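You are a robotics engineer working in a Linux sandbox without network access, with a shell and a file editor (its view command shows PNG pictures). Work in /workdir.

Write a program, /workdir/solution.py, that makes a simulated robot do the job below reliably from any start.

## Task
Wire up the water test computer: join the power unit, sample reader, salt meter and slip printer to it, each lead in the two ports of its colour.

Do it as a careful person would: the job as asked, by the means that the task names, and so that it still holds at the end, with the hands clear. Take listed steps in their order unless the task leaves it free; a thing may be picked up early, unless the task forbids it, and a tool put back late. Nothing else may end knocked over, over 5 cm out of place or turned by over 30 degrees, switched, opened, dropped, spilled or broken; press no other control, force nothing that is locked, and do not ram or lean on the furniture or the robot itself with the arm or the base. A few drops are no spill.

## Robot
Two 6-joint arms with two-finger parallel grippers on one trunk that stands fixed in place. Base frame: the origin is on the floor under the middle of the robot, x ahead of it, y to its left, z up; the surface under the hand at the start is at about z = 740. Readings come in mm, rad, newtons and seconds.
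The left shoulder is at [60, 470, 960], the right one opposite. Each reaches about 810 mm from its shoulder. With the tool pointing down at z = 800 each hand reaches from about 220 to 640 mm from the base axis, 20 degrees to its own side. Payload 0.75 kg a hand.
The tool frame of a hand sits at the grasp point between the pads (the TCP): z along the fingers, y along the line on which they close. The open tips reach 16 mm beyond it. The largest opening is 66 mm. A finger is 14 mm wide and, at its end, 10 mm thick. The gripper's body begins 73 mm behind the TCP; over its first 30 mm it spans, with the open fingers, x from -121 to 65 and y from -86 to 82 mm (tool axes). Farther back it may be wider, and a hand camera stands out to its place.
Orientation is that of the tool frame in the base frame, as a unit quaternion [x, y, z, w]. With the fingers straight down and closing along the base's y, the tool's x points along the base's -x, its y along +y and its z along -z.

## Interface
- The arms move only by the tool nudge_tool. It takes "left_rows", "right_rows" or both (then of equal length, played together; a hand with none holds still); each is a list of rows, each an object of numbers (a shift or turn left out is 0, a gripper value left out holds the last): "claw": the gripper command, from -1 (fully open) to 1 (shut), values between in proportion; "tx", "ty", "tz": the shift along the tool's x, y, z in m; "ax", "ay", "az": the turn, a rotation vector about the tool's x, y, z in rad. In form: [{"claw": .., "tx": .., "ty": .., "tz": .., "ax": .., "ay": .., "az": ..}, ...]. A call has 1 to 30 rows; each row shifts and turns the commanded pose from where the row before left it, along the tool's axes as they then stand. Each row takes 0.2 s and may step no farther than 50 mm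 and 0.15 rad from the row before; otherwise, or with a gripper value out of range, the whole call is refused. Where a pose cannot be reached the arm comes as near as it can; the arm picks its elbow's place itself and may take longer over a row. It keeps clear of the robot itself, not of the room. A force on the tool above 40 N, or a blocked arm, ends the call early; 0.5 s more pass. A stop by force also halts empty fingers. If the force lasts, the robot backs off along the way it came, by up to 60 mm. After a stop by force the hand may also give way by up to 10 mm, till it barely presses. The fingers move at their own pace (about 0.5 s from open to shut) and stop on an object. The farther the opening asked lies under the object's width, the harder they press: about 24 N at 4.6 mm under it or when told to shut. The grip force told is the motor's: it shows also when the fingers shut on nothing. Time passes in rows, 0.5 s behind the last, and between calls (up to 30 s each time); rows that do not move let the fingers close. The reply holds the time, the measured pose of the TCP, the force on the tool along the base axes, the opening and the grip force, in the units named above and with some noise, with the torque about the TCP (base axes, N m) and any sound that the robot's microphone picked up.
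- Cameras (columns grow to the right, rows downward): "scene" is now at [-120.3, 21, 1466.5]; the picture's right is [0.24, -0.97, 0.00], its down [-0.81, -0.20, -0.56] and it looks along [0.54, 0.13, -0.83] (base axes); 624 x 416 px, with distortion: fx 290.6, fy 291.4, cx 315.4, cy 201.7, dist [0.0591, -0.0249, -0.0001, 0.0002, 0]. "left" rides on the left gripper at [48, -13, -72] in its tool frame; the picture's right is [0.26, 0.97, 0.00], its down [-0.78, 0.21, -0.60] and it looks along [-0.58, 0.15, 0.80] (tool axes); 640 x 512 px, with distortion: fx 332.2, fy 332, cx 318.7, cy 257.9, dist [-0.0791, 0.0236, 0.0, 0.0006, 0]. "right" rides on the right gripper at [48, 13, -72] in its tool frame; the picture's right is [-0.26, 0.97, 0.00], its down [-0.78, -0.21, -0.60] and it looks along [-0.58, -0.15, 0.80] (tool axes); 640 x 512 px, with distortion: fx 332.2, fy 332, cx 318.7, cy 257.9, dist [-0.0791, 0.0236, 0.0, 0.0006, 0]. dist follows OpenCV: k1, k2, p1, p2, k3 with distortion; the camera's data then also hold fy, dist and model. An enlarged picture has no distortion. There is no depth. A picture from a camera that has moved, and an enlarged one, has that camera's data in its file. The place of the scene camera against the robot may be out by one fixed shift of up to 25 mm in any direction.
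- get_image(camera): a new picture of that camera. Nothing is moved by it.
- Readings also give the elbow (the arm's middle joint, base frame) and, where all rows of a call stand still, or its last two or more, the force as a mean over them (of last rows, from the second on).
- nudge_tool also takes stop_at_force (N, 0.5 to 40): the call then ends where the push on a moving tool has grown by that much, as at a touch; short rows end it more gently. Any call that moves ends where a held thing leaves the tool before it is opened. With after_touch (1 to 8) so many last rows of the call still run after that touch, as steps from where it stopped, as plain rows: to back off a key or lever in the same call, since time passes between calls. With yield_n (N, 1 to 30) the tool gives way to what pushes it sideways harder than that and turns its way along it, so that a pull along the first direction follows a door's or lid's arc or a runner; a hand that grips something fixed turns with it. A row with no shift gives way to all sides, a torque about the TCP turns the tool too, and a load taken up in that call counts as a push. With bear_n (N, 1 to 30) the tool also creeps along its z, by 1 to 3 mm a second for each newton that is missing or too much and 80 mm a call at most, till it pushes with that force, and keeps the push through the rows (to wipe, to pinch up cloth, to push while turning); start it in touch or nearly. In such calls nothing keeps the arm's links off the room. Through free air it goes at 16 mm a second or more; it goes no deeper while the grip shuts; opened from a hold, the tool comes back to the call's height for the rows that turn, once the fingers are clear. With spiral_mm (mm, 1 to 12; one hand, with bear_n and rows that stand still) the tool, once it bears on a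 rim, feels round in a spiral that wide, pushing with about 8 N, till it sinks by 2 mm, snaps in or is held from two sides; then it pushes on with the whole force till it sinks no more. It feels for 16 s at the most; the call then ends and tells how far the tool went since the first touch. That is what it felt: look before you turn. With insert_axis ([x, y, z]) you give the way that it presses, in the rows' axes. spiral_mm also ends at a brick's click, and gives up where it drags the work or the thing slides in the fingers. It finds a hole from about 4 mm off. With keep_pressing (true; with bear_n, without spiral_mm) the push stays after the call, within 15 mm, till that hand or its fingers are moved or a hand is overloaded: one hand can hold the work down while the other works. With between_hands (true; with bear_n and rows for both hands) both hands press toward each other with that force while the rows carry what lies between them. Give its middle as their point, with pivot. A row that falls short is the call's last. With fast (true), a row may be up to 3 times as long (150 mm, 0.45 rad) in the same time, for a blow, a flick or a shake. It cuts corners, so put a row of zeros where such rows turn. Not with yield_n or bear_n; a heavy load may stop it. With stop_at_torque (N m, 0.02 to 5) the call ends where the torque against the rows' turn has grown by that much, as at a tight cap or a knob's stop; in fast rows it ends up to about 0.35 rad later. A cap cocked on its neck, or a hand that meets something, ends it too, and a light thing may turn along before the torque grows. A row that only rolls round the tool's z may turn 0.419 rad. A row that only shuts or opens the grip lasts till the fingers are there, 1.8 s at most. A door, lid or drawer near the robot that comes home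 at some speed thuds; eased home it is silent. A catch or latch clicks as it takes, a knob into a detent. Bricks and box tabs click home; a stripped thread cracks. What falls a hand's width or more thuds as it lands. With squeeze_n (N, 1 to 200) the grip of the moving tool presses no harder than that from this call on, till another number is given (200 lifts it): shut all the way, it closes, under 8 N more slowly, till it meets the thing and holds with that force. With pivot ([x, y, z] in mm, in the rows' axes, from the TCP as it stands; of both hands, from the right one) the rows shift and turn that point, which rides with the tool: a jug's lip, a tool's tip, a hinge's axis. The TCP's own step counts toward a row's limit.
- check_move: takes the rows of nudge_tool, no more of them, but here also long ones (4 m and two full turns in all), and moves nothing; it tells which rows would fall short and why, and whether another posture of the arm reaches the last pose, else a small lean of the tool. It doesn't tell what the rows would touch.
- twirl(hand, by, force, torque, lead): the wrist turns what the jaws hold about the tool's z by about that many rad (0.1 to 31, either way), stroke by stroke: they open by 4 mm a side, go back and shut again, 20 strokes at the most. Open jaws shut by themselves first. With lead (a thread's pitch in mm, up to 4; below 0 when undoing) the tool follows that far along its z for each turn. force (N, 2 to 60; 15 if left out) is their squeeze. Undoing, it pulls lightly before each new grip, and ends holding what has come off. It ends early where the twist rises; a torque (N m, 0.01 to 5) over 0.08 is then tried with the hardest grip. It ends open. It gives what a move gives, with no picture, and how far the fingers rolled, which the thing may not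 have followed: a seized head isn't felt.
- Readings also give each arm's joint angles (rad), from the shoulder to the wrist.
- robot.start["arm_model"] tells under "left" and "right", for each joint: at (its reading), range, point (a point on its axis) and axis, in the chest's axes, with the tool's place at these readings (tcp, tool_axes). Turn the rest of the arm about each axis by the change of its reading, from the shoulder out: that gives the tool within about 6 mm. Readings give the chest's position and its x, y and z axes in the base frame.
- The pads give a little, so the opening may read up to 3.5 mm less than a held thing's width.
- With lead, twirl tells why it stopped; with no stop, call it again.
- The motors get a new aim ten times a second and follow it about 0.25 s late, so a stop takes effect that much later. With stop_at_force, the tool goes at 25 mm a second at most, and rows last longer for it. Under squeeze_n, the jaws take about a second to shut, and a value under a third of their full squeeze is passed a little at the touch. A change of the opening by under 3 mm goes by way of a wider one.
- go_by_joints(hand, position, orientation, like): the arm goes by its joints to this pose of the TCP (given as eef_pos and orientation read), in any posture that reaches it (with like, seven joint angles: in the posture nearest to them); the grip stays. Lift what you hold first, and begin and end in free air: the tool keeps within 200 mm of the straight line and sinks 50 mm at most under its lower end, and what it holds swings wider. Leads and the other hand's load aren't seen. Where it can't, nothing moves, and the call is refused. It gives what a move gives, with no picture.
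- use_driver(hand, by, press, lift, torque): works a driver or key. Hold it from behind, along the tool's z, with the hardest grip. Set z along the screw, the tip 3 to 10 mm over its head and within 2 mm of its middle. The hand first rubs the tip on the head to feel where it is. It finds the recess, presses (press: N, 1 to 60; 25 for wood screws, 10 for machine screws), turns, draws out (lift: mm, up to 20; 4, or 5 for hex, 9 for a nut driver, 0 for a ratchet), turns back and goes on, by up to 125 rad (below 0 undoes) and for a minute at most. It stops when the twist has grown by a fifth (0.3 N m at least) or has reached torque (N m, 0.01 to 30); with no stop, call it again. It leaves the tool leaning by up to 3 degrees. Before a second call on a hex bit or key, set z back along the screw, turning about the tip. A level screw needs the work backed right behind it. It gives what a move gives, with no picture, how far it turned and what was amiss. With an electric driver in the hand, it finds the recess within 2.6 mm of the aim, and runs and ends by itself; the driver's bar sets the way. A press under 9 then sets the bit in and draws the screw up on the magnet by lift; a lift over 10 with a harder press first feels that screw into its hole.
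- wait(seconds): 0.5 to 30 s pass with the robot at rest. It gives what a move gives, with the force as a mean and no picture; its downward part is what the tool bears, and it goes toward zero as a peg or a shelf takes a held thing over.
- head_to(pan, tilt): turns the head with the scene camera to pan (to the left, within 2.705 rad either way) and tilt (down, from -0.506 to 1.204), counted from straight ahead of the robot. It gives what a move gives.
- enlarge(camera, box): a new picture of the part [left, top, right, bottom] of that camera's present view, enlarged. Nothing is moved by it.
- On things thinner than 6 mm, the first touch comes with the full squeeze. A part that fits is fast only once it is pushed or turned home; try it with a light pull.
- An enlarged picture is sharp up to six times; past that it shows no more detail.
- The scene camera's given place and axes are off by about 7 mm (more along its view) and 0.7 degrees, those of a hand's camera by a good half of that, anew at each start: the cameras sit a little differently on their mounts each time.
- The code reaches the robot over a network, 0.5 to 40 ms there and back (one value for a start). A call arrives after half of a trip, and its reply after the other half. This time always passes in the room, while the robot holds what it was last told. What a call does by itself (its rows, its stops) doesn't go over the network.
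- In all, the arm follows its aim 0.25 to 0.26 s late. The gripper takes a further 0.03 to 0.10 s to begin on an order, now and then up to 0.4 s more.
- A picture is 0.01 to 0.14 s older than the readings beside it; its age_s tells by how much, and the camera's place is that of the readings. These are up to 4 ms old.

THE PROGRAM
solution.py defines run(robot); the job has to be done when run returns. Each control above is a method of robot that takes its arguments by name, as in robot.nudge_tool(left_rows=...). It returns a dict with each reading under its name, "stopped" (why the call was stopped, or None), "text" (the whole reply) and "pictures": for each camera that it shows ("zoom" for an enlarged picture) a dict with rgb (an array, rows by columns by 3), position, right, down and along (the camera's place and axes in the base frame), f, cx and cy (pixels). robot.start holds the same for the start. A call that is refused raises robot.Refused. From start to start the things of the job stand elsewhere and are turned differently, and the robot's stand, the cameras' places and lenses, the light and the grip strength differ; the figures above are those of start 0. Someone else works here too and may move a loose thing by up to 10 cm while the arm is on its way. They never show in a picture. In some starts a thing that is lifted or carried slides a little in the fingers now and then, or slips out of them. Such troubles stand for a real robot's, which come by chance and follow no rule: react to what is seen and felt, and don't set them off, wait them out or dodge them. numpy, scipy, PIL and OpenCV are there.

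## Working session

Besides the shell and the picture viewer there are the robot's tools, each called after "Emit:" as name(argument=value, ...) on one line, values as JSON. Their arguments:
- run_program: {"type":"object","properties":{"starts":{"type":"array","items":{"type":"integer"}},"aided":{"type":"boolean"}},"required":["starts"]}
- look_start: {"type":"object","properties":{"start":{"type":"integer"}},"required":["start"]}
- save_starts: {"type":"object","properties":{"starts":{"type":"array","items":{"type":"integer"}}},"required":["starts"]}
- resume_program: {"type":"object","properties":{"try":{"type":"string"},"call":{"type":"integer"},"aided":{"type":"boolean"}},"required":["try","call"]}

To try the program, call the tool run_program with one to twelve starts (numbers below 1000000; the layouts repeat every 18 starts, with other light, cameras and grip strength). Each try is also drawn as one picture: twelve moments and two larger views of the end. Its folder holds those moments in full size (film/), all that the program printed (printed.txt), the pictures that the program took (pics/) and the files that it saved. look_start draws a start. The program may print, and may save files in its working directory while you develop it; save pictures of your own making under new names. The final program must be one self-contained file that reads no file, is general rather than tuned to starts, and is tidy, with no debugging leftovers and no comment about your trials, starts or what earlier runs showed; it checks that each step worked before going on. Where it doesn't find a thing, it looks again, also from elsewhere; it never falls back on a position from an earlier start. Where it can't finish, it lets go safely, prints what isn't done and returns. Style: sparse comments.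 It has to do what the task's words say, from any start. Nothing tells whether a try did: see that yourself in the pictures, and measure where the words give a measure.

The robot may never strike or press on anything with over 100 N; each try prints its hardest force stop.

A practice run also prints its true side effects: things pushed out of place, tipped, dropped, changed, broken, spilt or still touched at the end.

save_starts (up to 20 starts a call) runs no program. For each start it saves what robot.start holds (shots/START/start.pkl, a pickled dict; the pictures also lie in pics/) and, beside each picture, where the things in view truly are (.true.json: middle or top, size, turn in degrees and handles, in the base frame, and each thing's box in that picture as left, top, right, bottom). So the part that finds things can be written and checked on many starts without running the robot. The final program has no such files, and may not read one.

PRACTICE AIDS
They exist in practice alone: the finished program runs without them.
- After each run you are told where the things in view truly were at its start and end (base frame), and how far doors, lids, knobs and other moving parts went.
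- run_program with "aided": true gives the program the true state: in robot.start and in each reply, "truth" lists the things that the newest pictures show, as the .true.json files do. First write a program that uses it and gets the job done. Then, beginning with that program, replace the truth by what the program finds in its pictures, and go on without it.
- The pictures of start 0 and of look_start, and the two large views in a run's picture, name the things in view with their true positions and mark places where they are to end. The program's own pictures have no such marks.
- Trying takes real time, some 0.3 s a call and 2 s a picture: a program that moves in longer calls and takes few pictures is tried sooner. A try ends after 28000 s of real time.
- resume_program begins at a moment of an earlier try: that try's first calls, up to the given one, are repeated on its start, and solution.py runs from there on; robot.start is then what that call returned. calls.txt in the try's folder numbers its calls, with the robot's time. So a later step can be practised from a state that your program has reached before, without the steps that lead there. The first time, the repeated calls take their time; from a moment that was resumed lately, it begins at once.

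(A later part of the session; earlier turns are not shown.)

```bash
cd /workdir; d=$(ls -d runs/* | tail -1); cut -c1-330 $d/log.txt
```

```text
#5 p0 calibration 0.98
#11 p0 calibration 0.47
#23 p1 port left blue [-12.9 26.7 -1.7 -0.2 1.3 3.0] 0.97 152
#25 p2 plug blue 0.82 [-21.8 7.3 -0.1 -2.3 1.7 2.3]
#27 p3 plug2 [2.7 1.3 0.8 -0.4 -0.2 -0.3] 0.98
#28 p3 miss [-3.2 -2.2 3.0]
#29 p3 miss [-1.0 -0.4 -1.1]
#30 p3 grip 17.10 23.70 None
#32 p4 held [1.8 -0.8 1.4 1.9 -0.7 -0.2] [2.6 -0.1 2.4 -0.3 0.7 -0.5] 0.97 58 [0.5 0.1 0.5 42.5 63.8 16.1]
#34 p5 near [1.7 0.8 0.3 0.1 -0.2 0.2] 0.97 138 tip [-37.4 -2.2 1.9 -0.4 -0.5 -0.2]
#36 p6 near [0.1 -1.2 0.6 -0.2 0.2 -0.5] 0.97 108 tip [-20.7 1.0 -1.4 0.1 -0.6 0.5]
#38 p7 near [-0.7 -1.1 0.1 -0.0 0.2 -0.1] 0.97 102 tip [-11.2 1.8 -1.9 0.0 -0.7 0.1]
#40 p8 near [-0.2 -0.5 0.1 -0.1 -0.2 0.0] 0.99 74 tip [-4.7 0.8 -1.1 -0.1 0.1 -0.1]
#41 p8 tip [-3.0 1.4 -0.5 0.1 -0.0 -0.2] [-11.1 5.3 2.0]
#42 p8 push -2 [1.9 0.0 -0.4 -0.0 0.2 0.3] [-13.5 6.2 2.9] ()
#43 p8 push -6 [3.5 0.0 -0.3 -0.1 0.3 0.4] [-16.7 7.4 4.8] ()
#44 p8 push -10 [6.1 -1.0 -0.4 -0.0 0.6 0.2] [-22.3 6.5 7.5] ()
#45 p8 !! (heard: snap)
#45 p8 push -14 [10.0 -1.6 -0.5 0.1 0.6 0.3] [-21.1 6.5 6.2] (heard: snap)
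#46 p8 push -18 [10.4 -1.7 -0.8 0.2 1.0 0.2] [-30.1 8.4 12.4] ()
#47 p9 held [0.1 0.1 -0.3 0.1 -0.6 0.3] 0.90 59
#49 p9 let go [10.4 -2.5 -1.0 -0.3 1.0 0.5] [4.8 -2.2 2.1] ()
#51 p10 seat [0.0 -2.4 -0.7 -0.4 1.0 0.4] 0.97
#58 p11 port left black [-11.1 25.1 -2.1 -0.0 1.5 3.2] 0.95 114
#60 p12 plug black 0.78 [3.3 26.9 -6.0 7.5 -0.2 3.3]
#62 p13 plug2 [0.3 -1.2 3.4 -6.6 -0.7 -0.0] 0.87
#63 p13 miss [0.3 -0.8 2.7]
#64 p13 miss [0.8 -0.8 -0.3]
#65 p13 grip 17.00 24.00 None
#67 p14 held [-0.5 -0.9 1.5 -0.9 1.4 -0.0] [-0.9 0.2 1.7 0.1 0.4 -0.0] 0.88 59 [0.5 0.1 0.4 41.3 61.0 24.2]
#69 p15 near [1.2 0.5 0.4 0.0 0.0 0.1] 0.95 107 tip [-39.9 -1.5 -0.7 -0.1 -0.1 -0.2]
#71 p16 near [0.0 -1.4 0.1 0.0 -0.1 -0.1] 0.94 87 tip [-24.8 1.1 -3.5 0.1 0.3 0.3]
#73 p17 near [-0.9 -0.8 0.6 -0.0 0.7 -0.7] 0.96 67 tip [-12.9 1.2 -2.4 0.0 -0.4 1.0]
#75 p18 near [-0.0 -0.5 -0.1 -0.0 0.2 -0.2] 0.95 58 tip [-6.3 0.8 -1.5 -0.3 0.1 0.0]
#76 p18 tip [-3.9 -0.3 0.0 0.1 0.0 -0.3] [-12.5 10.2 2.3]
#77 p18 !! (the left tool went since the first touch: [4.7, -0.1, 0.0], heard: snap, stopped in row 5 (left hand): it sank and bears again, or is held from two sides; the commanded pose is now the measured one)
#77 p18 spiral [11.4 -1.5 -0.8 0.5 0.9 -0.5] [-1.4 1.3 1.1] (the left tool went since the first touch: [4.7, -0.1, 0.0], heard: snap, stopped in row 5 (left hand): it sank and bears again, or is held from two sides; the commanded pose is now the measured one)
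#78 p19 held [1.2 0.1 -1.1 -0.1 1.7 0.2] 0.58 61
#80 p19 let go [11.7 -1.2 -0.6 0.6 0.7 -0.4] [2.7 -2.4 1.3] ()
#82 p20 seat [3.0 -1.3 -6.9 -0.2 1.2 0.3] 0.72
#89 p21 port right red [-10.2 9.8 -1.9 -0.0 -0.8 -1.2] 0.94 114
#91 p22 plug red 0.75 [-10.5 9.7 -2.4 1.3 -0.1 -0.4]
#93 p23 plug2 [-1.7 -1.4 -0.4 0.9 0.2 0.2] 0.97
#94 p23 miss [0.7 2.5 5.2]
#95 p23 miss [0.7 2.3 1.9]
#96 p23 miss [0.7 2.4 1.7]
#98 p23 grip 16.80 0.00 None
#100 p24 held [-1.6 0.9 2.0 -2.4 3.1 0.5] [-2.0 -1.5 0.4 -0.3 3.7 0.2] 0.59 84 [0.5 0.2 0.5 41.8 75.0 29.6]
#102 p25 near [-2.3 -1.0 -0.1 -0.0 -0.0 0.2] 0.93 77 tip [-38.6 -6.9 -4.9 -1.0 0.4 -0.6]
#104 p26 near [-0.0 0.8 0.4 0.0 0.2 0.7] 0.93 73 tip [-22.0 -1.3 -1.3 0.2 -0.2 -1.1]
#106 p27 near [0.1 0.1 -0.2 0.0 0.4 0.3] 0.96 66 tip [-11.4 -0.1 -1.4 -0.2 -0.5 -0.3]
#108 p28 near [0.0 0.3 -0.1 0.0 0.2 0.0] 0.96 53 tip [-5.0 0.8 -0.5 -0.0 -0.5 -0.2]
#109 p28 tip [-2.7 0.4 -1.2 0.0 0.3 0.1] [-12.2 -9.9 4.2]
#110 p28 push -2 [2.3 0.5 -0.6 -0.2 0.1 0.2] [-12.6 -9.3 3.3] ()
#111 p28 push -6 [3.5 0.7 -0.8 -0.4 0.2 0.2] [-14.4 -10.6 3.8] ()
#112 p28 push -10 [7.2 0.7 -0.3 -0.4 0.2 0.3] [-16.8 -10.7 4.5] ()
#113 p28 push -14 [9.2 0.6 -0.7 -0.5 0.4 -0.1] [-21.9 -13.6 7.5] ()
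#114 p28 push -18 [12.6 0.7 -0.7 -0.5 0.6 -0.2] [-22.6 -12.9 9.6] ()
#115 p29 held [-1.4 0.6 1.2 0.3 2.5 0.6] 0.49 59
#117 p29 let go [11.8 1.2 -0.8 -0.3 0.8 -0.4] [-3.7 -3.9 1.1] ()
#119 p30 seat [0.3 1.1 -0.8 -0.4 -0.5 -0.7] 0.84
#126 p31 port right yellow [-8.0 6.2 -0.5 1.3 -1.7 1.3] 0.97 166
#128 p32 plug yellow 0.78 [-8.5 19.6 -2.5 1.2 0.5 1.3]
#130 p33 plug2 [-0.1 -0.8 -1.3 0.6 -0.2 -0.1] 0.98
#131 p33 miss [1.9 0.3 4.4]
#132 p33 miss [0.6 0.2 2.1]
#133 p33 miss [0.6 0.4 2.1]
#135 p33 grip 16.80 0.10 None
#137 p34 held [0.1 -1.5 1.3 -2.3 0.1 0.5] [-0.6 -2.1 -0.9 -0.4 0.8 0.3] 0.83 87 [0.3 0.1 0.4 38.2 60.6 18.9]
#139 p35 near [-1.5 -0.5 0.9 0.1 0.1 0.1] 0.96 166 tip [-40.5 4.4 0.8 0.1 0.1 -0.2]
#141 p36 near [0.2 0.1 -0.2 0.1 0.3 0.2] 0.97 126 tip [-24.3 -0.1 -1.4 0.3 0.0 -0.1]
#143 p37 near [0.2 -0.0 0.0 0.0 0.4 0.3] 0.96 100 tip [-13.2 0.1 -1.8 0.3 -0.4 -0.5]
#145 p38 near [-0.1 0.2 -0.3 0.1 0.5 -0.1] 0.97 86 tip [-5.5 -0.5 -1.7 0.1 -0.2 0.2]
#146 p38 tip [-2.6 -0.1 -1.5 0.0 -0.1 0.0] [-12.3 -4.1 3.4]
#147 p38 !! (the right tool went since the first touch: [6.0, 0.5, 0.5], heard: snap, stopped in row 5 (right hand): it sank and bears again, or is held from two sides; the commanded pose is now the measured one)
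#147 p38 spiral [13.4 0.4 -1.5 0.1 1.1 -0.6] [2.8 2.0 5.2] (the right tool went since the first touch: [6.0, 0.5, 0.5], heard: snap, stopped in row 5 (right hand): it sank and bears again, or is held from two sides; the commanded pose is now the measured one)
#148 p39 held [-1.4 1.8 1.2 0.4 1.8 0.3] 0.46 60
#150 p39 let go [13.8 1.2 -1.2 -0.0 1.0 -0.1] [5.6 3.5 -0.4] ()
#152 p40 seat [3.7 1.7 -3.1 -0.4 1.9 -1.0] 0.74
```

```bash
cd /workdir && ls && cat build.sh && wc -l src/* && cat src/a_geom.py src/c_arm.py
```

```text
D.pkl
__pycache__
an1.py
an2.py
an3.py
an4.py
build.sh
ctl.py
kin.py
lib.py
mont.py
pics
runs
shots
solution.py
src
start0
t1.py
t2.py
t3.py
t4.py
v
#!/bin/bash
cd /workdir; cat src/[a-y]_*.py src/z_debug.py > solution.py; python3 -m py_compile solution.py
   88 src/a_geom.py
  356 src/b_vision.py
  144 src/c_arm.py
  145 src/d_task.py
   74 src/z_debug.py
  807 total
"""Wires up the water test computer: eight plugs into the ports of their colours."""
import itertools

import cv2
import numpy as np
from scipy import ndimage
from scipy.spatial.transform import Rotation

TABLE = 740.0
COLOURS = ("black", "red", "blue", "yellow")

# Plug frame: origin in the middle of the body, x toward the pin, z up.
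BODY = np.array([15.0, 9.0, 7.5])
BODY_ROUND = 2.9
BOOT = ((-15.0, 4.87), (-25.0, 3.13))
PIN = {"black": (10.0, 2.3, 2.3), "red": (14.0, 1.8, 1.8), "blue": (9.0, 6.0, 2.3), "yellow": (13.0, 6.0, 4.0)}
FLAT_PINS = ("blue", "yellow")

# Port frame: origin in the middle of the hole's mouth, x into the device, z up.
DISC = 15.0
PORT_HEIGHT = 40.0
HOLE = {"black": (3.2, 3.2), "red": (2.2, 2.2), "blue": (6.5, 2.8), "yellow": (6.5, 4.5)}

# Finger corners as (x, outward from the pad, z) in the tool frame: at the tip, and 40 mm behind it.
FINGER = np.array([[5, 0, 16], [-5, 0, 16], [5, 1.5, 16], [-5, 1.5, 16],
                   [12.8, 3.7, -24], [-19, 3.7, -24], [12.8, 19.5, -24], [-12.8, 19.5, -24]])


class Trouble(Exception):
    """A step did not work out."""


def pose(position=(0, 0, 0), axes=None):
    T = np.eye(4)
    T[:3, 3] = position
    if axes is not None:
        T[:3, :3] = axes
    return T


def turn(x=0.0, y=0.0, z=0.0):
    return pose(axes=Rotation.from_euler("xyz", [x, y, z], degrees=True).as_matrix())


def shift(x=0.0, y=0.0, z=0.0):
    return pose((x, y, z))


def inv(T):
    return pose(-T[:3, :3].T @ T[:3, 3], T[:3, :3].T)


def apply(T, points):
    return np.asarray(points, float) @ T[:3, :3].T + T[:3, 3]


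def to_vector(T):
    return np.r_[T[:3, 3], Rotation.from_matrix(T[:3, :3]).as_rotvec()]


def from_vector(v):
    return pose(v[:3], Rotation.from_rotvec(v[3:]).as_matrix())


def heading(T):
    return np.degrees(np.arctan2(T[1, 0], T[0, 0]))


def wrap(degrees):
    return (degrees + 180) % 360 - 180


def unit(v):
    return v / np.maximum(np.linalg.norm(v, axis=-1, keepdims=True), 1e-9)


def hand_axes(yaw, tilt):
    """Fingers down, leaning forward by tilt toward the heading yaw."""
    return turn(z=yaw) @ turn(y=180 - tilt)


def ring(count):
    angles = np.arange(count) * 2 * np.pi / count
    return np.column_stack([np.cos(angles), np.sin(angles)])


def corners(half):
    return np.array(list(itertools.product((-1, 1), repeat=3))) * np.asarray(half, float)


class Arm:
    """One arm: kinematics, moves that allow for the joints' friction, and its camera."""

    def __init__(self, robot, side):
        self.robot, self.side = robot, side
        self.sign = 1 if side == "left" else -1
        model, chest = robot.start["arm_model"][side], np.array(robot.start["chest position"])
        self.used = [i for i, axis in enumerate(model["axis"]) if np.any(axis)]
        self.zero, self.limits, self.axes, self.points = (
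            np.array(model[key], float)[self.used] for key in ("at", "range", "axis", "point"))
        self.axes, self.points = unit(self.axes), self.points + chest
        self.zero_tool = pose(model["tcp"] + chest, Rotation.from_matrix(np.transpose(model["tool_axes"])).as_matrix())
        # A joint moves only while its command leads it by more than these amounts (rad; falling, rising).
        self.lag = np.array([[-2.5, -24, -5, -3, -3, -1.5], [2.5, 11, 5, 3, 3, 1.5]]) / 1000
        self.mount = None
        self.read(robot.start)
        self.command = self.tool

    def forward(self, joints):
        T, axes, points = np.eye(4), [], []
        for axis, point, angle in zip(self.axes, self.points, joints - self.zero):
            axes.append(T[:3, :3] @ axis)
            points.append(apply(T, point))
            R = cv2.Rodrigues(axis * angle)[0]
            T = T @ pose(point - R @ point, R)
        T = T @ self.zero_tool
        return T, np.vstack([np.cross(axes, T[:3, 3] - points).T, np.transpose(axes)])

    def solve(self, target, seed=None):
        """Joint angles for a tool pose, and by how many mm they miss it."""
        joints = np.array(self.joints if seed is None else seed, float)
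        weight = np.repeat([1, 200], 3)
        for _ in range(40):
            T, J = self.forward(joints)
            miss = np.r_[target[:3, 3] - T[:3, 3], cv2.Rodrigues(target[:3, :3] @ T[:3, :3].T)[0].ravel()] * weight
            if np.linalg.norm(miss) < 0.01:
                break
            J = J * weight[:, None]
            step = J.T @ np.linalg.solve(J @ J.T + 9 * np.eye(6), miss)
            joints = np.clip(joints + step * min(1, 0.4 / np.abs(step).max()), *self.limits.T)
        return joints, np.linalg.norm(miss)

    def read(self, reply):
        self.reply = reply
        self.tool = pose(reply[self.side + "_eef_pos"], Rotation.from_quat(reply[self.side + "_orientation"]).as_matrix())
        self.width = reply[self.side + "_width"]
        self.force = np.array(reply[self.side + "_ft_force"])
        self.joints = self.solve(self.tool, np.array(reply[self.side + "_joint angles"])[self.used])[0]

    def lead(self):
        """How far each joint's command is ahead of the joint."""
        return self.solve(self.command)[0] - self.joints

    def rows(self, path, pace=25.0):
        rows, last = [], self.command
        for target in path:
            start, swing = last, to_vector(inv(last) @ target)[3:]
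            way = target[:3, 3] - start[:3, 3]
            count = int(max(np.linalg.norm(way) / pace, np.linalg.norm(swing) / 0.12)) + 1
            for share in np.arange(1, count + 1) / count:
                now = pose(start[:3, 3] + share * way, start[:3, :3] @ Rotation.from_rotvec(share * swing).as_matrix())
                step = to_vector(inv(last) @ now) / [1000, 1000, 1000, 1, 1, 1]
                rows.append(dict(zip(("tx", "ty", "tz", "ax", "ay", "az"), step.tolist())))
                last = now
        return rows

    def send(self, rows, **options):
        reply = self.robot.nudge_tool(**{self.side + "_rows": rows}, **options)
        self.read(reply)
        if "commanded pose" in reply["text"]:
            self.command = self.tool
        return reply

    def drive(self, path, pace=25.0, opening=None, **options):
        """Commands these poses in turn, as they are."""
        rows = self.rows(path, pace)
        if opening is not None:
            rows[0]["claw"] = 1 - opening / 33
        self.command = path[-1]
        for first in range(0, len(rows), 30):
            reply = self.send(rows[first:first + 30], **options)
            if reply["stopped"]:
                self.command = self.tool
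                raise Trouble(f"the {self.side} arm was stopped: {reply['stopped']}")
        return reply

    def aim(self, target, seed=None):
        """The command that brings the joints to this pose in spite of their friction."""
        goal = self.solve(target, seed)[0]
        start = self.joints if seed is None else seed
        way = goal - start
        lead = np.where(way > 0, self.lag[1], self.lag[0])
        if seed is None:
            lead = np.where(np.abs(way) < 0.0012, np.clip(self.lead(), *self.lag), lead)
        return self.forward(goal + lead)[0], goal

    def move(self, *targets, pace=25.0, opening=None):
        path, seed = [], None
        for target in targets:
            command, goal = self.aim(target, seed)
            path.append(command)
            before, seed = self.joints if seed is None else seed, goal
        self.drive(path, pace, opening)
        self.learn_lag(self.joints - before)

    def learn_lag(self, way):
        lead = self.lead()
        for j in range(6):
            edge = int(way[j] > 0 if abs(way[j]) > 0.0025 else lead[j] > self.lag[:, j].mean())
            change = lead[j] - self.lag[edge, j]
            if abs(way[j]) > 0.0025 or change * (2 * edge - 1) > 0:
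                self.lag[edge if j == 1 else slice(None), j] += 0.5 * np.clip(change, -0.015, 0.015)

    def grip(self, opening):
        self.send([{"claw": 1 - opening / 33}])

    def picture(self, box):
        return self.robot.enlarge(camera=self.side, box=[int(v) for v in box])["pictures"]["zoom"]

    def calibrate(self):
        """Finds where the camera truly sits from how it sees the fingers."""
        shots = []
        for opening in (66, 34):
            self.grip(opening)
            view = View(self.picture((120, 80, 520, 400)))
            view.camera = shots[0][0].camera if shots else inv(self.tool) @ view.given
            shots.append((view, self.width))
        self.mount, support = fit_mount(shots)
        self.nominal = shots[0][0].camera
        self.lens = self.robot.start["pictures"][self.side]
        return support

    def look(self, point, radius):
        """A view round this point, so many mm to each side, with the fingers masked."""
        c = apply(inv(self.tool @ self.mount), point)
        size = np.array(self.lens["rgb"].shape[1::-1])
        scale = self.lens["f"] / max(c[2], 30)
        half = size / 2 * np.clip(2 * radius * scale / size[1], 1 / 6, 1)
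        middle = np.clip(c[:2] * scale + [self.lens["cx"], self.lens["cy"]], half, size - half)
        view = View(self.picture(np.r_[middle - half, middle + half]), self.tool @ self.mount)
        view.hide_fingers(self.tool, self.width)
        return view
```

```bash
cd /workdir && cat src/b_vision.py
```

```text
class View:
    """An enlarged (undistorted) picture, white-balanced, with the camera's pose."""

    def __init__(self, picture, camera=None):
        self.f = picture["f"]
        self.centre = np.array([picture["cx"], picture["cy"]])
        self.given = pose(picture["position"], Rotation.from_matrix(
            np.column_stack([picture["right"], picture["down"], picture["along"]])).as_matrix())
        self.camera = self.given if camera is None else camera
        rgb = cv2.GaussianBlur(picture["rgb"].astype(np.float32), (0, 0), 1.0)
        sample = rgb[::4, ::4].reshape(-1, 3) + 1
        sample = sample[sample.mean(1) > np.percentile(sample.mean(1), 30)]
        chroma = np.log(sample[:, ::2] / sample[:, 1:2])
        cast = np.median(chroma, 0)
        for width in (0.3, 0.15, 0.1):
            near = np.linalg.norm(chroma - cast, axis=1) < width
            cast = np.median(chroma[near], 0) if near.any() else cast
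        self.rgb = rgb / np.exp([cast[0], 0, cast[1]]).astype(np.float32)
        self.grey = self.rgb.mean(2)
        self.size = np.array(self.grey.shape[::-1])
        self.hidden = np.zeros(self.grey.shape, np.uint8)

    def project(self, points):
        c = apply(inv(self.camera), points)
        return c[..., :2] / np.maximum(c[..., 2:], 1) * self.f + self.centre

    def scale(self, points):
        """Pixels per mm at these points."""
        return self.f / np.maximum(apply(inv(self.camera), points)[..., 2], 1)

    def ray(self, pixels):
        flat = (np.asarray(pixels, float) - self.centre) / self.f
        return np.concatenate([flat, np.ones_like(flat[..., :1])], -1) @ self.camera[:3, :3].T

    def at_height(self, pixels, z):
        ray, eye = self.ray(pixels), self.camera[:3, 3]
        return eye + ray * (z - eye[2]) / np.minimum(ray[..., 2:], -1e-3)

    def shows(self, pixels):
        inside = np.all((pixels > 3) & (pixels < self.size - 4), -1)
        return inside & (sample_at(self.hidden, pixels) == 0)

    def hide_fingers(self, tool, width):
        for side in (-1, 1):
            c = finger(side, width)
            pixels = self.project(apply(tool, np.vstack([c[:4], c[:4] + 1.5 * (c[4:] - c[:4])])))
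            cv2.fillConvexPoly(self.hidden, cv2.convexHull(pixels.astype(np.int32)), 255)
        margin = int(1.0 * self.scale(tool[:3, 3])) | 1
        self.hidden = cv2.dilate(self.hidden, np.ones((margin, margin), np.uint8))

    def hide_plug(self, T, colour):
        for solid in plug_solids(self, T, colour):
            outline = cv2.convexHull(self.project(apply(T, solid)).astype(np.int32))
            cv2.fillConvexPoly(self.hidden, outline, 255)
            cv2.polylines(self.hidden, [outline], True, 255, int(1.6 * self.scale(T[:3, 3])) + 1)

    def tint(self, colour):
        """An image that is high on that colour and falls off at its edge."""
        r, g, b = np.moveaxis(self.rgb, -1, 0)
        if colour == "black":
            return -self.grey
        return {"red": r - np.maximum(g, b), "blue": b - np.maximum(r, g) / 2 - r / 2,
                "yellow": np.minimum(r, g) - b}[colour]

    def likeness(self, colour):
        """From 0 to 1, how much each pixel looks like a lead of that colour."""
        if colour != "black":
            return np.clip((self.tint(colour) / (self.rgb.max(2) + 15) - 0.12) / 0.2, 0, 1)
        small = cv2.resize(self.grey, None, fx=0.125, fy=0.125, interpolation=cv2.INTER_AREA)
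        span = int(np.clip(self.scale(self.at_height(self.size / 2, TABLE)) * 6, 5, 41)) | 1
        ground = cv2.morphologyEx(small, cv2.MORPH_CLOSE, np.ones((span, span), np.uint8))
        ground = cv2.resize(ground, tuple(self.size), interpolation=cv2.INTER_LINEAR)
        dull = np.clip((0.35 - np.ptp(self.rgb, axis=2) / (self.rgb.max(2) + 15)) / 0.1, 0, 1)
        return np.clip((0.8 - self.grey / (ground + 1)) / 0.2, 0, 1) * dull


def sample_at(image, pixels):
    pixels = np.asarray(pixels)
    return ndimage.map_coordinates(image, [pixels[..., 1], pixels[..., 0]], order=1, mode="nearest")


def finger(side, width):
    return (FINGER + [0, width / 2, 0]) * [1, side, 1]


def find_edges(image, pixels, normals, reach):
    """Offset along each normal to where the image falls most steeply, and by how much it falls."""
    steps = np.arange(-np.ceil(reach) - 2, np.ceil(reach) + 2.1, 0.5)
    profile = sample_at(image, pixels[:, None] + steps[None, :, None] * normals[:, None])
    fall, steps = profile[:, :-6] - profile[:, 6:], steps[3:-3]
    best = np.argmax((fall * np.exp(-0.5 * (steps / (1.2 * reach)) ** 2))[:, 1:-1], 1) + 1
    rows = np.arange(len(best))
    for _ in range(3):
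        climb = (fall[rows, best + 1] > fall[rows, best]).astype(int) - (fall[rows, best - 1] > fall[rows, best])
        best = np.clip(best + climb, 1, len(steps) - 2)
    a, b, c = (fall[rows, best + k] for k in (-1, 0, 1))
    peak = (b >= a) & (b >= c)
    return steps[best] + np.clip(0.25 * (c - a) / np.maximum(2 * b - a - c, 1e-6), -0.5, 0.5), b * peak


class Fit:
    """A pose moved till a model's outlines lie on the picture's edges.

    parts holds (view, image, outline); outline(view, pose) gives model points and their outward
    image normals. prior is the expected pose, spread its doubt in mm and degrees along its own axes.
    """

    def __init__(self, start, parts, spread, reaches=(3, 2, 1.2, 0.8, 0.5, 0.5), prior=None):
        prior = start if prior is None else prior
        pull = 1 / np.r_[spread[:3], np.radians(spread[3:])]
        self.pose, self.count, self.support, self.doubt = start, 0, 0.0, np.array(spread, float)
        for reach in reaches:
            slopes, gaps, weights = (np.concatenate(x) for x in zip(*(self.measure(*p, reach) for p in parts)))
            if len(gaps) < 8:
                self.count, self.support = 0, 0.0
                return
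            off, step = to_vector(inv(prior) @ self.pose), np.zeros(6)
            for tolerance in reach * np.array([0.6, 0.4, 0.3, 0.2, 0.2]):
                w = weights / (1 + ((gaps - slopes @ step) / tolerance) ** 2) ** 2 / (0.1 + 0.3 * reach) ** 2
                system = slopes.T @ (slopes * w[:, None]) + np.diag(pull ** 2)
                step = np.linalg.solve(system, slopes.T @ (w * gaps) - pull ** 2 * off)
            self.pose = self.pose @ from_vector(step)
        self.count = len(gaps)
        self.support = float(np.mean((weights > 0.25) * np.exp(-0.5 * ((gaps - slopes @ step) / 0.25) ** 2)))
        self.doubt = np.sqrt(np.diag(np.linalg.inv(system))) * np.repeat([1, np.degrees(1)], 3)

    def measure(self, view, image, outline, reach):
        points, normals = outline(view, self.pose)
        seen = view.shows(view.project(apply(self.pose, points)))
        points, normals = points[seen], normals[seen]
        if len(points) < 3:
            return np.zeros((0, 6)), np.zeros(0), np.zeros(0)
        pixels = view.project(apply(self.pose, points))
        scale = view.scale(apply(self.pose, points).mean(0))
        offsets, strengths = find_edges(image, pixels, normals, max(reach * scale, 1.5))
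        moved = [view.project(apply(self.pose @ from_vector(1e-4 * e), points)) - pixels for e in np.eye(6)]
        slopes = np.column_stack([np.sum(m * normals, 1) for m in moved]) / 1e-4
        weights = np.clip(strengths / max(0.5 * np.percentile(strengths, 70), 6), 0, 1) ** 2
        weights *= view.shows(pixels + offsets[:, None] * normals)
        return slopes / scale, offsets / scale, weights


def along_edges(view, T, edges, inside, spacing=1.0):
    """Points along straight model edges, with image normals that point away from the point inside."""
    points, normals = [], []
    for a, b in edges:
        count = max(1, int(round(np.linalg.norm(b - a) / spacing)))
        pa, pb, pc = view.project(apply(T, [a, b, inside]))
        normal = unit((pb - pa)[::-1] * [1, -1])
        points.append(a + (b - a) * (np.arange(count)[:, None] + 0.5) / count)
        normals.append(np.tile(normal * np.sign(normal @ (pa - pc)), (count, 1)))
    return np.vstack(points), np.vstack(normals)


def finger_outline(width):
    def outline(view, T):
        found = []
        for side in (-1, 1):
            c = finger(side, width)
            edges = [(c[0], c[2]), (c[1], c[1] + 0.6 * (c[5] - c[1])), (c[2], c[2] + 0.6 * (c[6] - c[2]))]
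            if side * inv(T)[1] @ view.camera[:, 3] < width / 2 - 3:
                edges.append((c[0], c[1]))
            found.append(along_edges(view, T, edges, c[[0, 1, 2, 5, 6]].mean(0)))
        return tuple(np.vstack(x) for x in zip(*found))
    return outline


def plug_solids(view, T, colour):
    """Point clouds whose hulls are the body, the boot, the lead's first stretch and the pin."""
    eye = unit(apply(inv(T), view.camera[:3, 3]))
    across = unit(np.cross(eye, [0.8, 0.6, 0]))
    ball = ring(12) @ np.array([across, np.cross(eye, across)]) * BODY_ROUND
    body = (corners(BODY - BODY_ROUND)[:, None] + ball).reshape(-1, 3)
    boot, lead = (np.vstack([np.column_stack([np.full(12, x), ring(12) * r]) for x, r in ends])
                  for ends in (BOOT, ((BOOT[1][0], 3.5), (-45, 4.0))))
    length, wide, high = PIN[colour]
    return body, boot, lead, corners((length / 2, wide, high)) + [BODY[0] + length / 2, 0, 0]


def hull(pixels):
    return cv2.convexHull(pixels.astype(np.float32), returnPoints=False).ravel()


def plug_outline(colour):
    def outline(view, T):
        solids = plug_solids(view, T, colour)
        pixels = [view.project(apply(T, s)) for s in solids]
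        orders = [hull(p) for p in pixels]
        margin = 0.6 * view.scale(T[:3, 3])
        from_front = apply(inv(T), view.camera[:3, 3])[0] > BODY[0]
        found = []
        for k in (0, 1):
            loop = solids[k][orders[k]]
            edges = [(a, b) for a, b in zip(loop, np.roll(loop, 1, 0)) if np.linalg.norm(a - b) > 0.5]
            points, normals = along_edges(view, T, edges, loop.mean(0))
            keep = np.ones(len(points), bool)
            for other in (1 - k, 2, 3)[:2 + from_front]:
                shape = pixels[other][orders[other]].astype(np.float32)
                keep &= [cv2.pointPolygonTest(shape, tuple(p), True) < -margin
                         for p in view.project(apply(T, points))]
            found.append((points[keep], normals[keep]))
        return tuple(np.vstack(x) for x in zip(*found))
    return outline


def oval_outline(wide, high, count):
    def outline(view, T):
        points = np.column_stack([np.zeros(count), ring(count) * [wide, high]])
        pixels = view.project(apply(T, points))
        normals = unit((np.roll(pixels, 1, 0) - np.roll(pixels, -1, 0))[:, ::-1] * [1, -1])
        return points, normals * np.sign(np.sum(normals * (pixels - pixels.mean(0)), 1))[:, None]
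    return outline


def hole_outline(colour):
    wide, high = HOLE[colour]
    if colour not in FLAT_PINS:
        return oval_outline(wide, high, 24)
    edges = [(np.array([0, -wide + 0.7, s * high]), np.array([0, wide - 0.7, s * high])) for s in (-1, 1)]
    edges += [(np.array([0, s * wide, -high + 0.7]), np.array([0, s * wide, high - 0.7])) for s in (-1, 1)]
    return lambda view, T: along_edges(view, T, edges, np.zeros(3), 0.5)


def slide(T, parts, offsets):
    """Of the pose shifted by each of these offsets, the one whose outlines meet the most edge."""
    score = np.zeros(len(offsets))
    for view, image, outline in parts:
        points, normals = outline(view, T)
        blur = max(0.4 * view.scale(T[:3, 3]), 1)
        soft = cv2.GaussianBlur(image, (0, 0), blur)
        slopes = [cv2.Sobel(soft, cv2.CV_32F, *d, scale=blur / 8) for d in ((1, 0), (0, 1))]
        pixels = view.project(apply(T, points)[None] + offsets[:, None])
        seen = view.shows(pixels)
        gx, gy = (sample_at(s, pixels) for s in slopes)
        fall = -(gx * normals[:, 0] + gy * normals[:, 1])
        score += np.sum(seen * np.maximum(fall, 0) ** 3 / (gx ** 2 + gy ** 2 + 1) / (np.abs(fall) + 4), 1)
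    return pose(offsets[np.argmax(score)]) @ T


def grid(*spans):
    """All offsets within (reach, step) along each axis."""
    axes = [np.arange(-int(reach / step), int(reach / step) + 1) * step for reach, step in spans]
    return np.stack(np.meshgrid(*axes), -1).reshape(-1, len(spans)).astype(float)


def fit_mount(shots):
    """The hand camera's true place in the tool frame, from (view, opening) pictures of the fingers."""
    parts = [(view, -view.grey, finger_outline(width)) for view, width in shots]
    start = slide(np.eye(4), parts, grid((14, 1.4), (14, 1.4), (14, 1.4)))
    fit = Fit(start, parts, (10, 10, 10, 0.5, 0.5, 0.5), (2, 1.5, 1, 0.6, 0.5, 0.5), np.eye(4))
    return inv(fit.pose) @ shots[0][0].camera, fit.support


def plug_template(view, T, colour, zoom):
    """Weights round the plug's middle: positive on body, boot and lead, negative just outside."""
    size = int(44 * view.scale(T[:3, 3]) * zoom)
    middle = view.project(T[:3, 3])
    masks = np.zeros((5, 2 * size + 1, 2 * size + 1), np.uint8)
    core = corners((7, 1.3, 1.3)) + [BOOT[1][0] - 7, 0, 0]
    for mask, solid in zip(masks, (*plug_solids(view, T, colour), core)):
        pixels = (view.project(apply(T, solid)) - middle) * zoom + size
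        cv2.fillConvexPoly(mask, cv2.convexHull(np.round(pixels * 8).astype(np.int32)), 1, shift=3)
    body, boot, lead, pin, core = masks > 0
    gap = cv2.distanceTransform((~(body | boot)).astype(np.uint8), cv2.DIST_L2, 3) * 44 / size
    rim = (gap > 1) & (gap < 6) & ~lead & ~(pin & (colour == "black"))
    parts = ((0.72, body), (0.16, boot & ~body), (0.12, core & ~body & ~boot), (-0.9, rim))
    return sum(weight * mask / max(mask.sum(), 1) for weight, mask in parts).astype(np.float32)


def search_plugs(view, colour, allowed, spot=None, height=TABLE + BODY[2]):
    """Lying plugs of this colour at allowed places, as (score, pose), the best first."""
    scale = view.scale(view.at_height(view.size / 2, height) if spot is None else spot)
    zoom = min(1.0, 1.2 / scale)
    small, unknown = (cv2.resize(image.astype(np.float32), None, fx=zoom, fy=zoom, interpolation=cv2.INTER_AREA)
                      for image in (view.likeness(colour) * (view.hidden == 0), view.hidden > 0))
    mass = cv2.GaussianBlur(small, (0, 0), 5 * scale * zoom)
    blob = mass - 0.6 * cv2.GaussianBlur(small, (0, 0), 16 * scale * zoom)
    peaks = np.argwhere((blob == ndimage.maximum_filter(blob, 11)) & (mass > 0.45))
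    peaks = peaks[np.argsort(-blob[tuple(peaks.T)])][:, ::-1]
    places = view.at_height((peaks + 0.5) / zoom - 0.5, height)
    pad = int(150 * scale * zoom)
    padded = cv2.copyMakeBorder(small + 0.4 * unknown, pad, pad, pad, pad, cv2.BORDER_CONSTANT, value=0.4)

    def match(peak, place, yaw):
        template = plug_template(view, pose(place) @ turn(z=yaw), colour, zoom)
        play = 12
        low, high = peak + pad - len(template) // 2 - play, peak + pad + len(template) // 2 + play + 1
        scores = cv2.matchTemplate(padded[low[1]:high[1], low[0]:high[0]], template, cv2.TM_CCORR)
        _, score, _, at = cv2.minMaxLoc(scores)
        return score, pose(view.at_height((peak + at - play + 0.5) / zoom - 0.5, height)) @ turn(z=yaw)

    found = []
    for peak, place in [c for c in zip(peaks, places) if allowed(c[1]) and view.scale(c[1]) < 2.4 * scale][:8]:
        rough = max((match(peak, place, yaw) for yaw in range(0, 360, 15)), key=lambda m: m[0])[1]
        found.append(max((match(peak, place, heading(rough) + d) for d in range(-9, 10, 3)), key=lambda m: m[0]))
    return distinct([f for f in found if f[0] > 0.4], 17)


def distinct(found, gap):
    kept = []
    for item in sorted(found, key=lambda f: -f[0]):
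        if all(np.linalg.norm(item[1][:3, 3] - other[1][:3, 3]) > gap for other in kept):
            kept.append(item)
    return kept


def fit_plug(view, colour, guess, spread=(6, 6, 6, 4, 4, 10)):
    parts = [(view, view.tint(colour), plug_outline(colour))]
    return Fit(guess, parts, spread, (4, 3, 2, 1.2, 0.8, 0.5, 0.5))


def port_parts(view, colour):
    pale = -view.rgb.min(2)
    hole = pale if colour in ("black", "blue", "red") else -view.grey
    return [(view, pale, oval_outline(DISC, DISC, 90)), (view, hole, hole_outline(colour))]


def fit_port(view, colour, guess, reach, spread=(15, 15, 15, 5, 5, 6)):
    parts = port_parts(view, colour)
    sight = unit(guess[:3, 3] - view.camera[:3, 3])
    across = unit(np.cross(sight, [0, 0, 1]))
    offsets = grid((reach, 2.5), (reach, 1.0), (reach, 1.0)) @ [sight, across, np.cross(sight, across)]
    start = slide(guess, [(view, parts[0][1], oval_outline(DISC, DISC, 36))], offsets)
    rough = Fit(start, parts[:1], spread, (1.5, 1, 0.7), guess)
    return Fit(rough.pose, parts, spread, (0.8, 0.6, 0.5, 0.5), guess)


def search_ports(view, colour):
    """Free ports of this colour on upright faces toward the robot, as (score, pose)."""
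    level = TABLE + PORT_HEIGHT
    pale = view.rgb.min(2)
    inside = np.clip(1.6 - 2 * view.grey / np.median(view.grey), 0, 1) if colour == "black" else view.likeness(colour)
    middle = view.at_height(view.size / 2, level)
    half = int(18 * view.scale(middle))

    def band(radius):
        mask = np.zeros((2 * half + 1, 2 * half + 1), np.float32)
        pixels = view.project(middle + np.column_stack([np.zeros(48), ring(48) * radius])) - view.project(middle)
        np.add.at(mask, tuple(np.clip(np.round(pixels + half).astype(int), 0, 2 * half).T[::-1]), 1 / 48)
        return mask

    response = cv2.filter2D(pale, -1, band(DISC + 0.7) - band(DISC - 3.5)) * cv2.filter2D(inside, -1, band(11))
    peaks = np.argwhere((response == ndimage.maximum_filter(response, half)) & (response > 5))
    found = []
    for peak in sorted(peaks, key=lambda p: -response[tuple(p)])[:8]:
        guess = pose(view.at_height(peak[::-1], level))
        fit = Fit(guess, [(view, -pale, oval_outline(DISC - 0.4, DISC - 0.4, 48))], (25, 25, 25, 1, 1, 3), (3, 2, 1.5))
        points = np.column_stack([np.zeros(48), ring(48)])
        rim, within = (view.project(apply(fit.pose, points * r)) for r in (DISC + 0.6, DISC - 3.5))
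        step = sample_at(pale, rim) - sample_at(pale, within)
        score = np.mean((step > max(0.35 * np.median(step), 12)) * sample_at(inside, within) * view.shows(rim))
        if score > 0.6:
            found.append((score + 0.2 * fit.support, pose(view.at_height(view.project(fit.pose[:3, 3]), level))))
    return found
```

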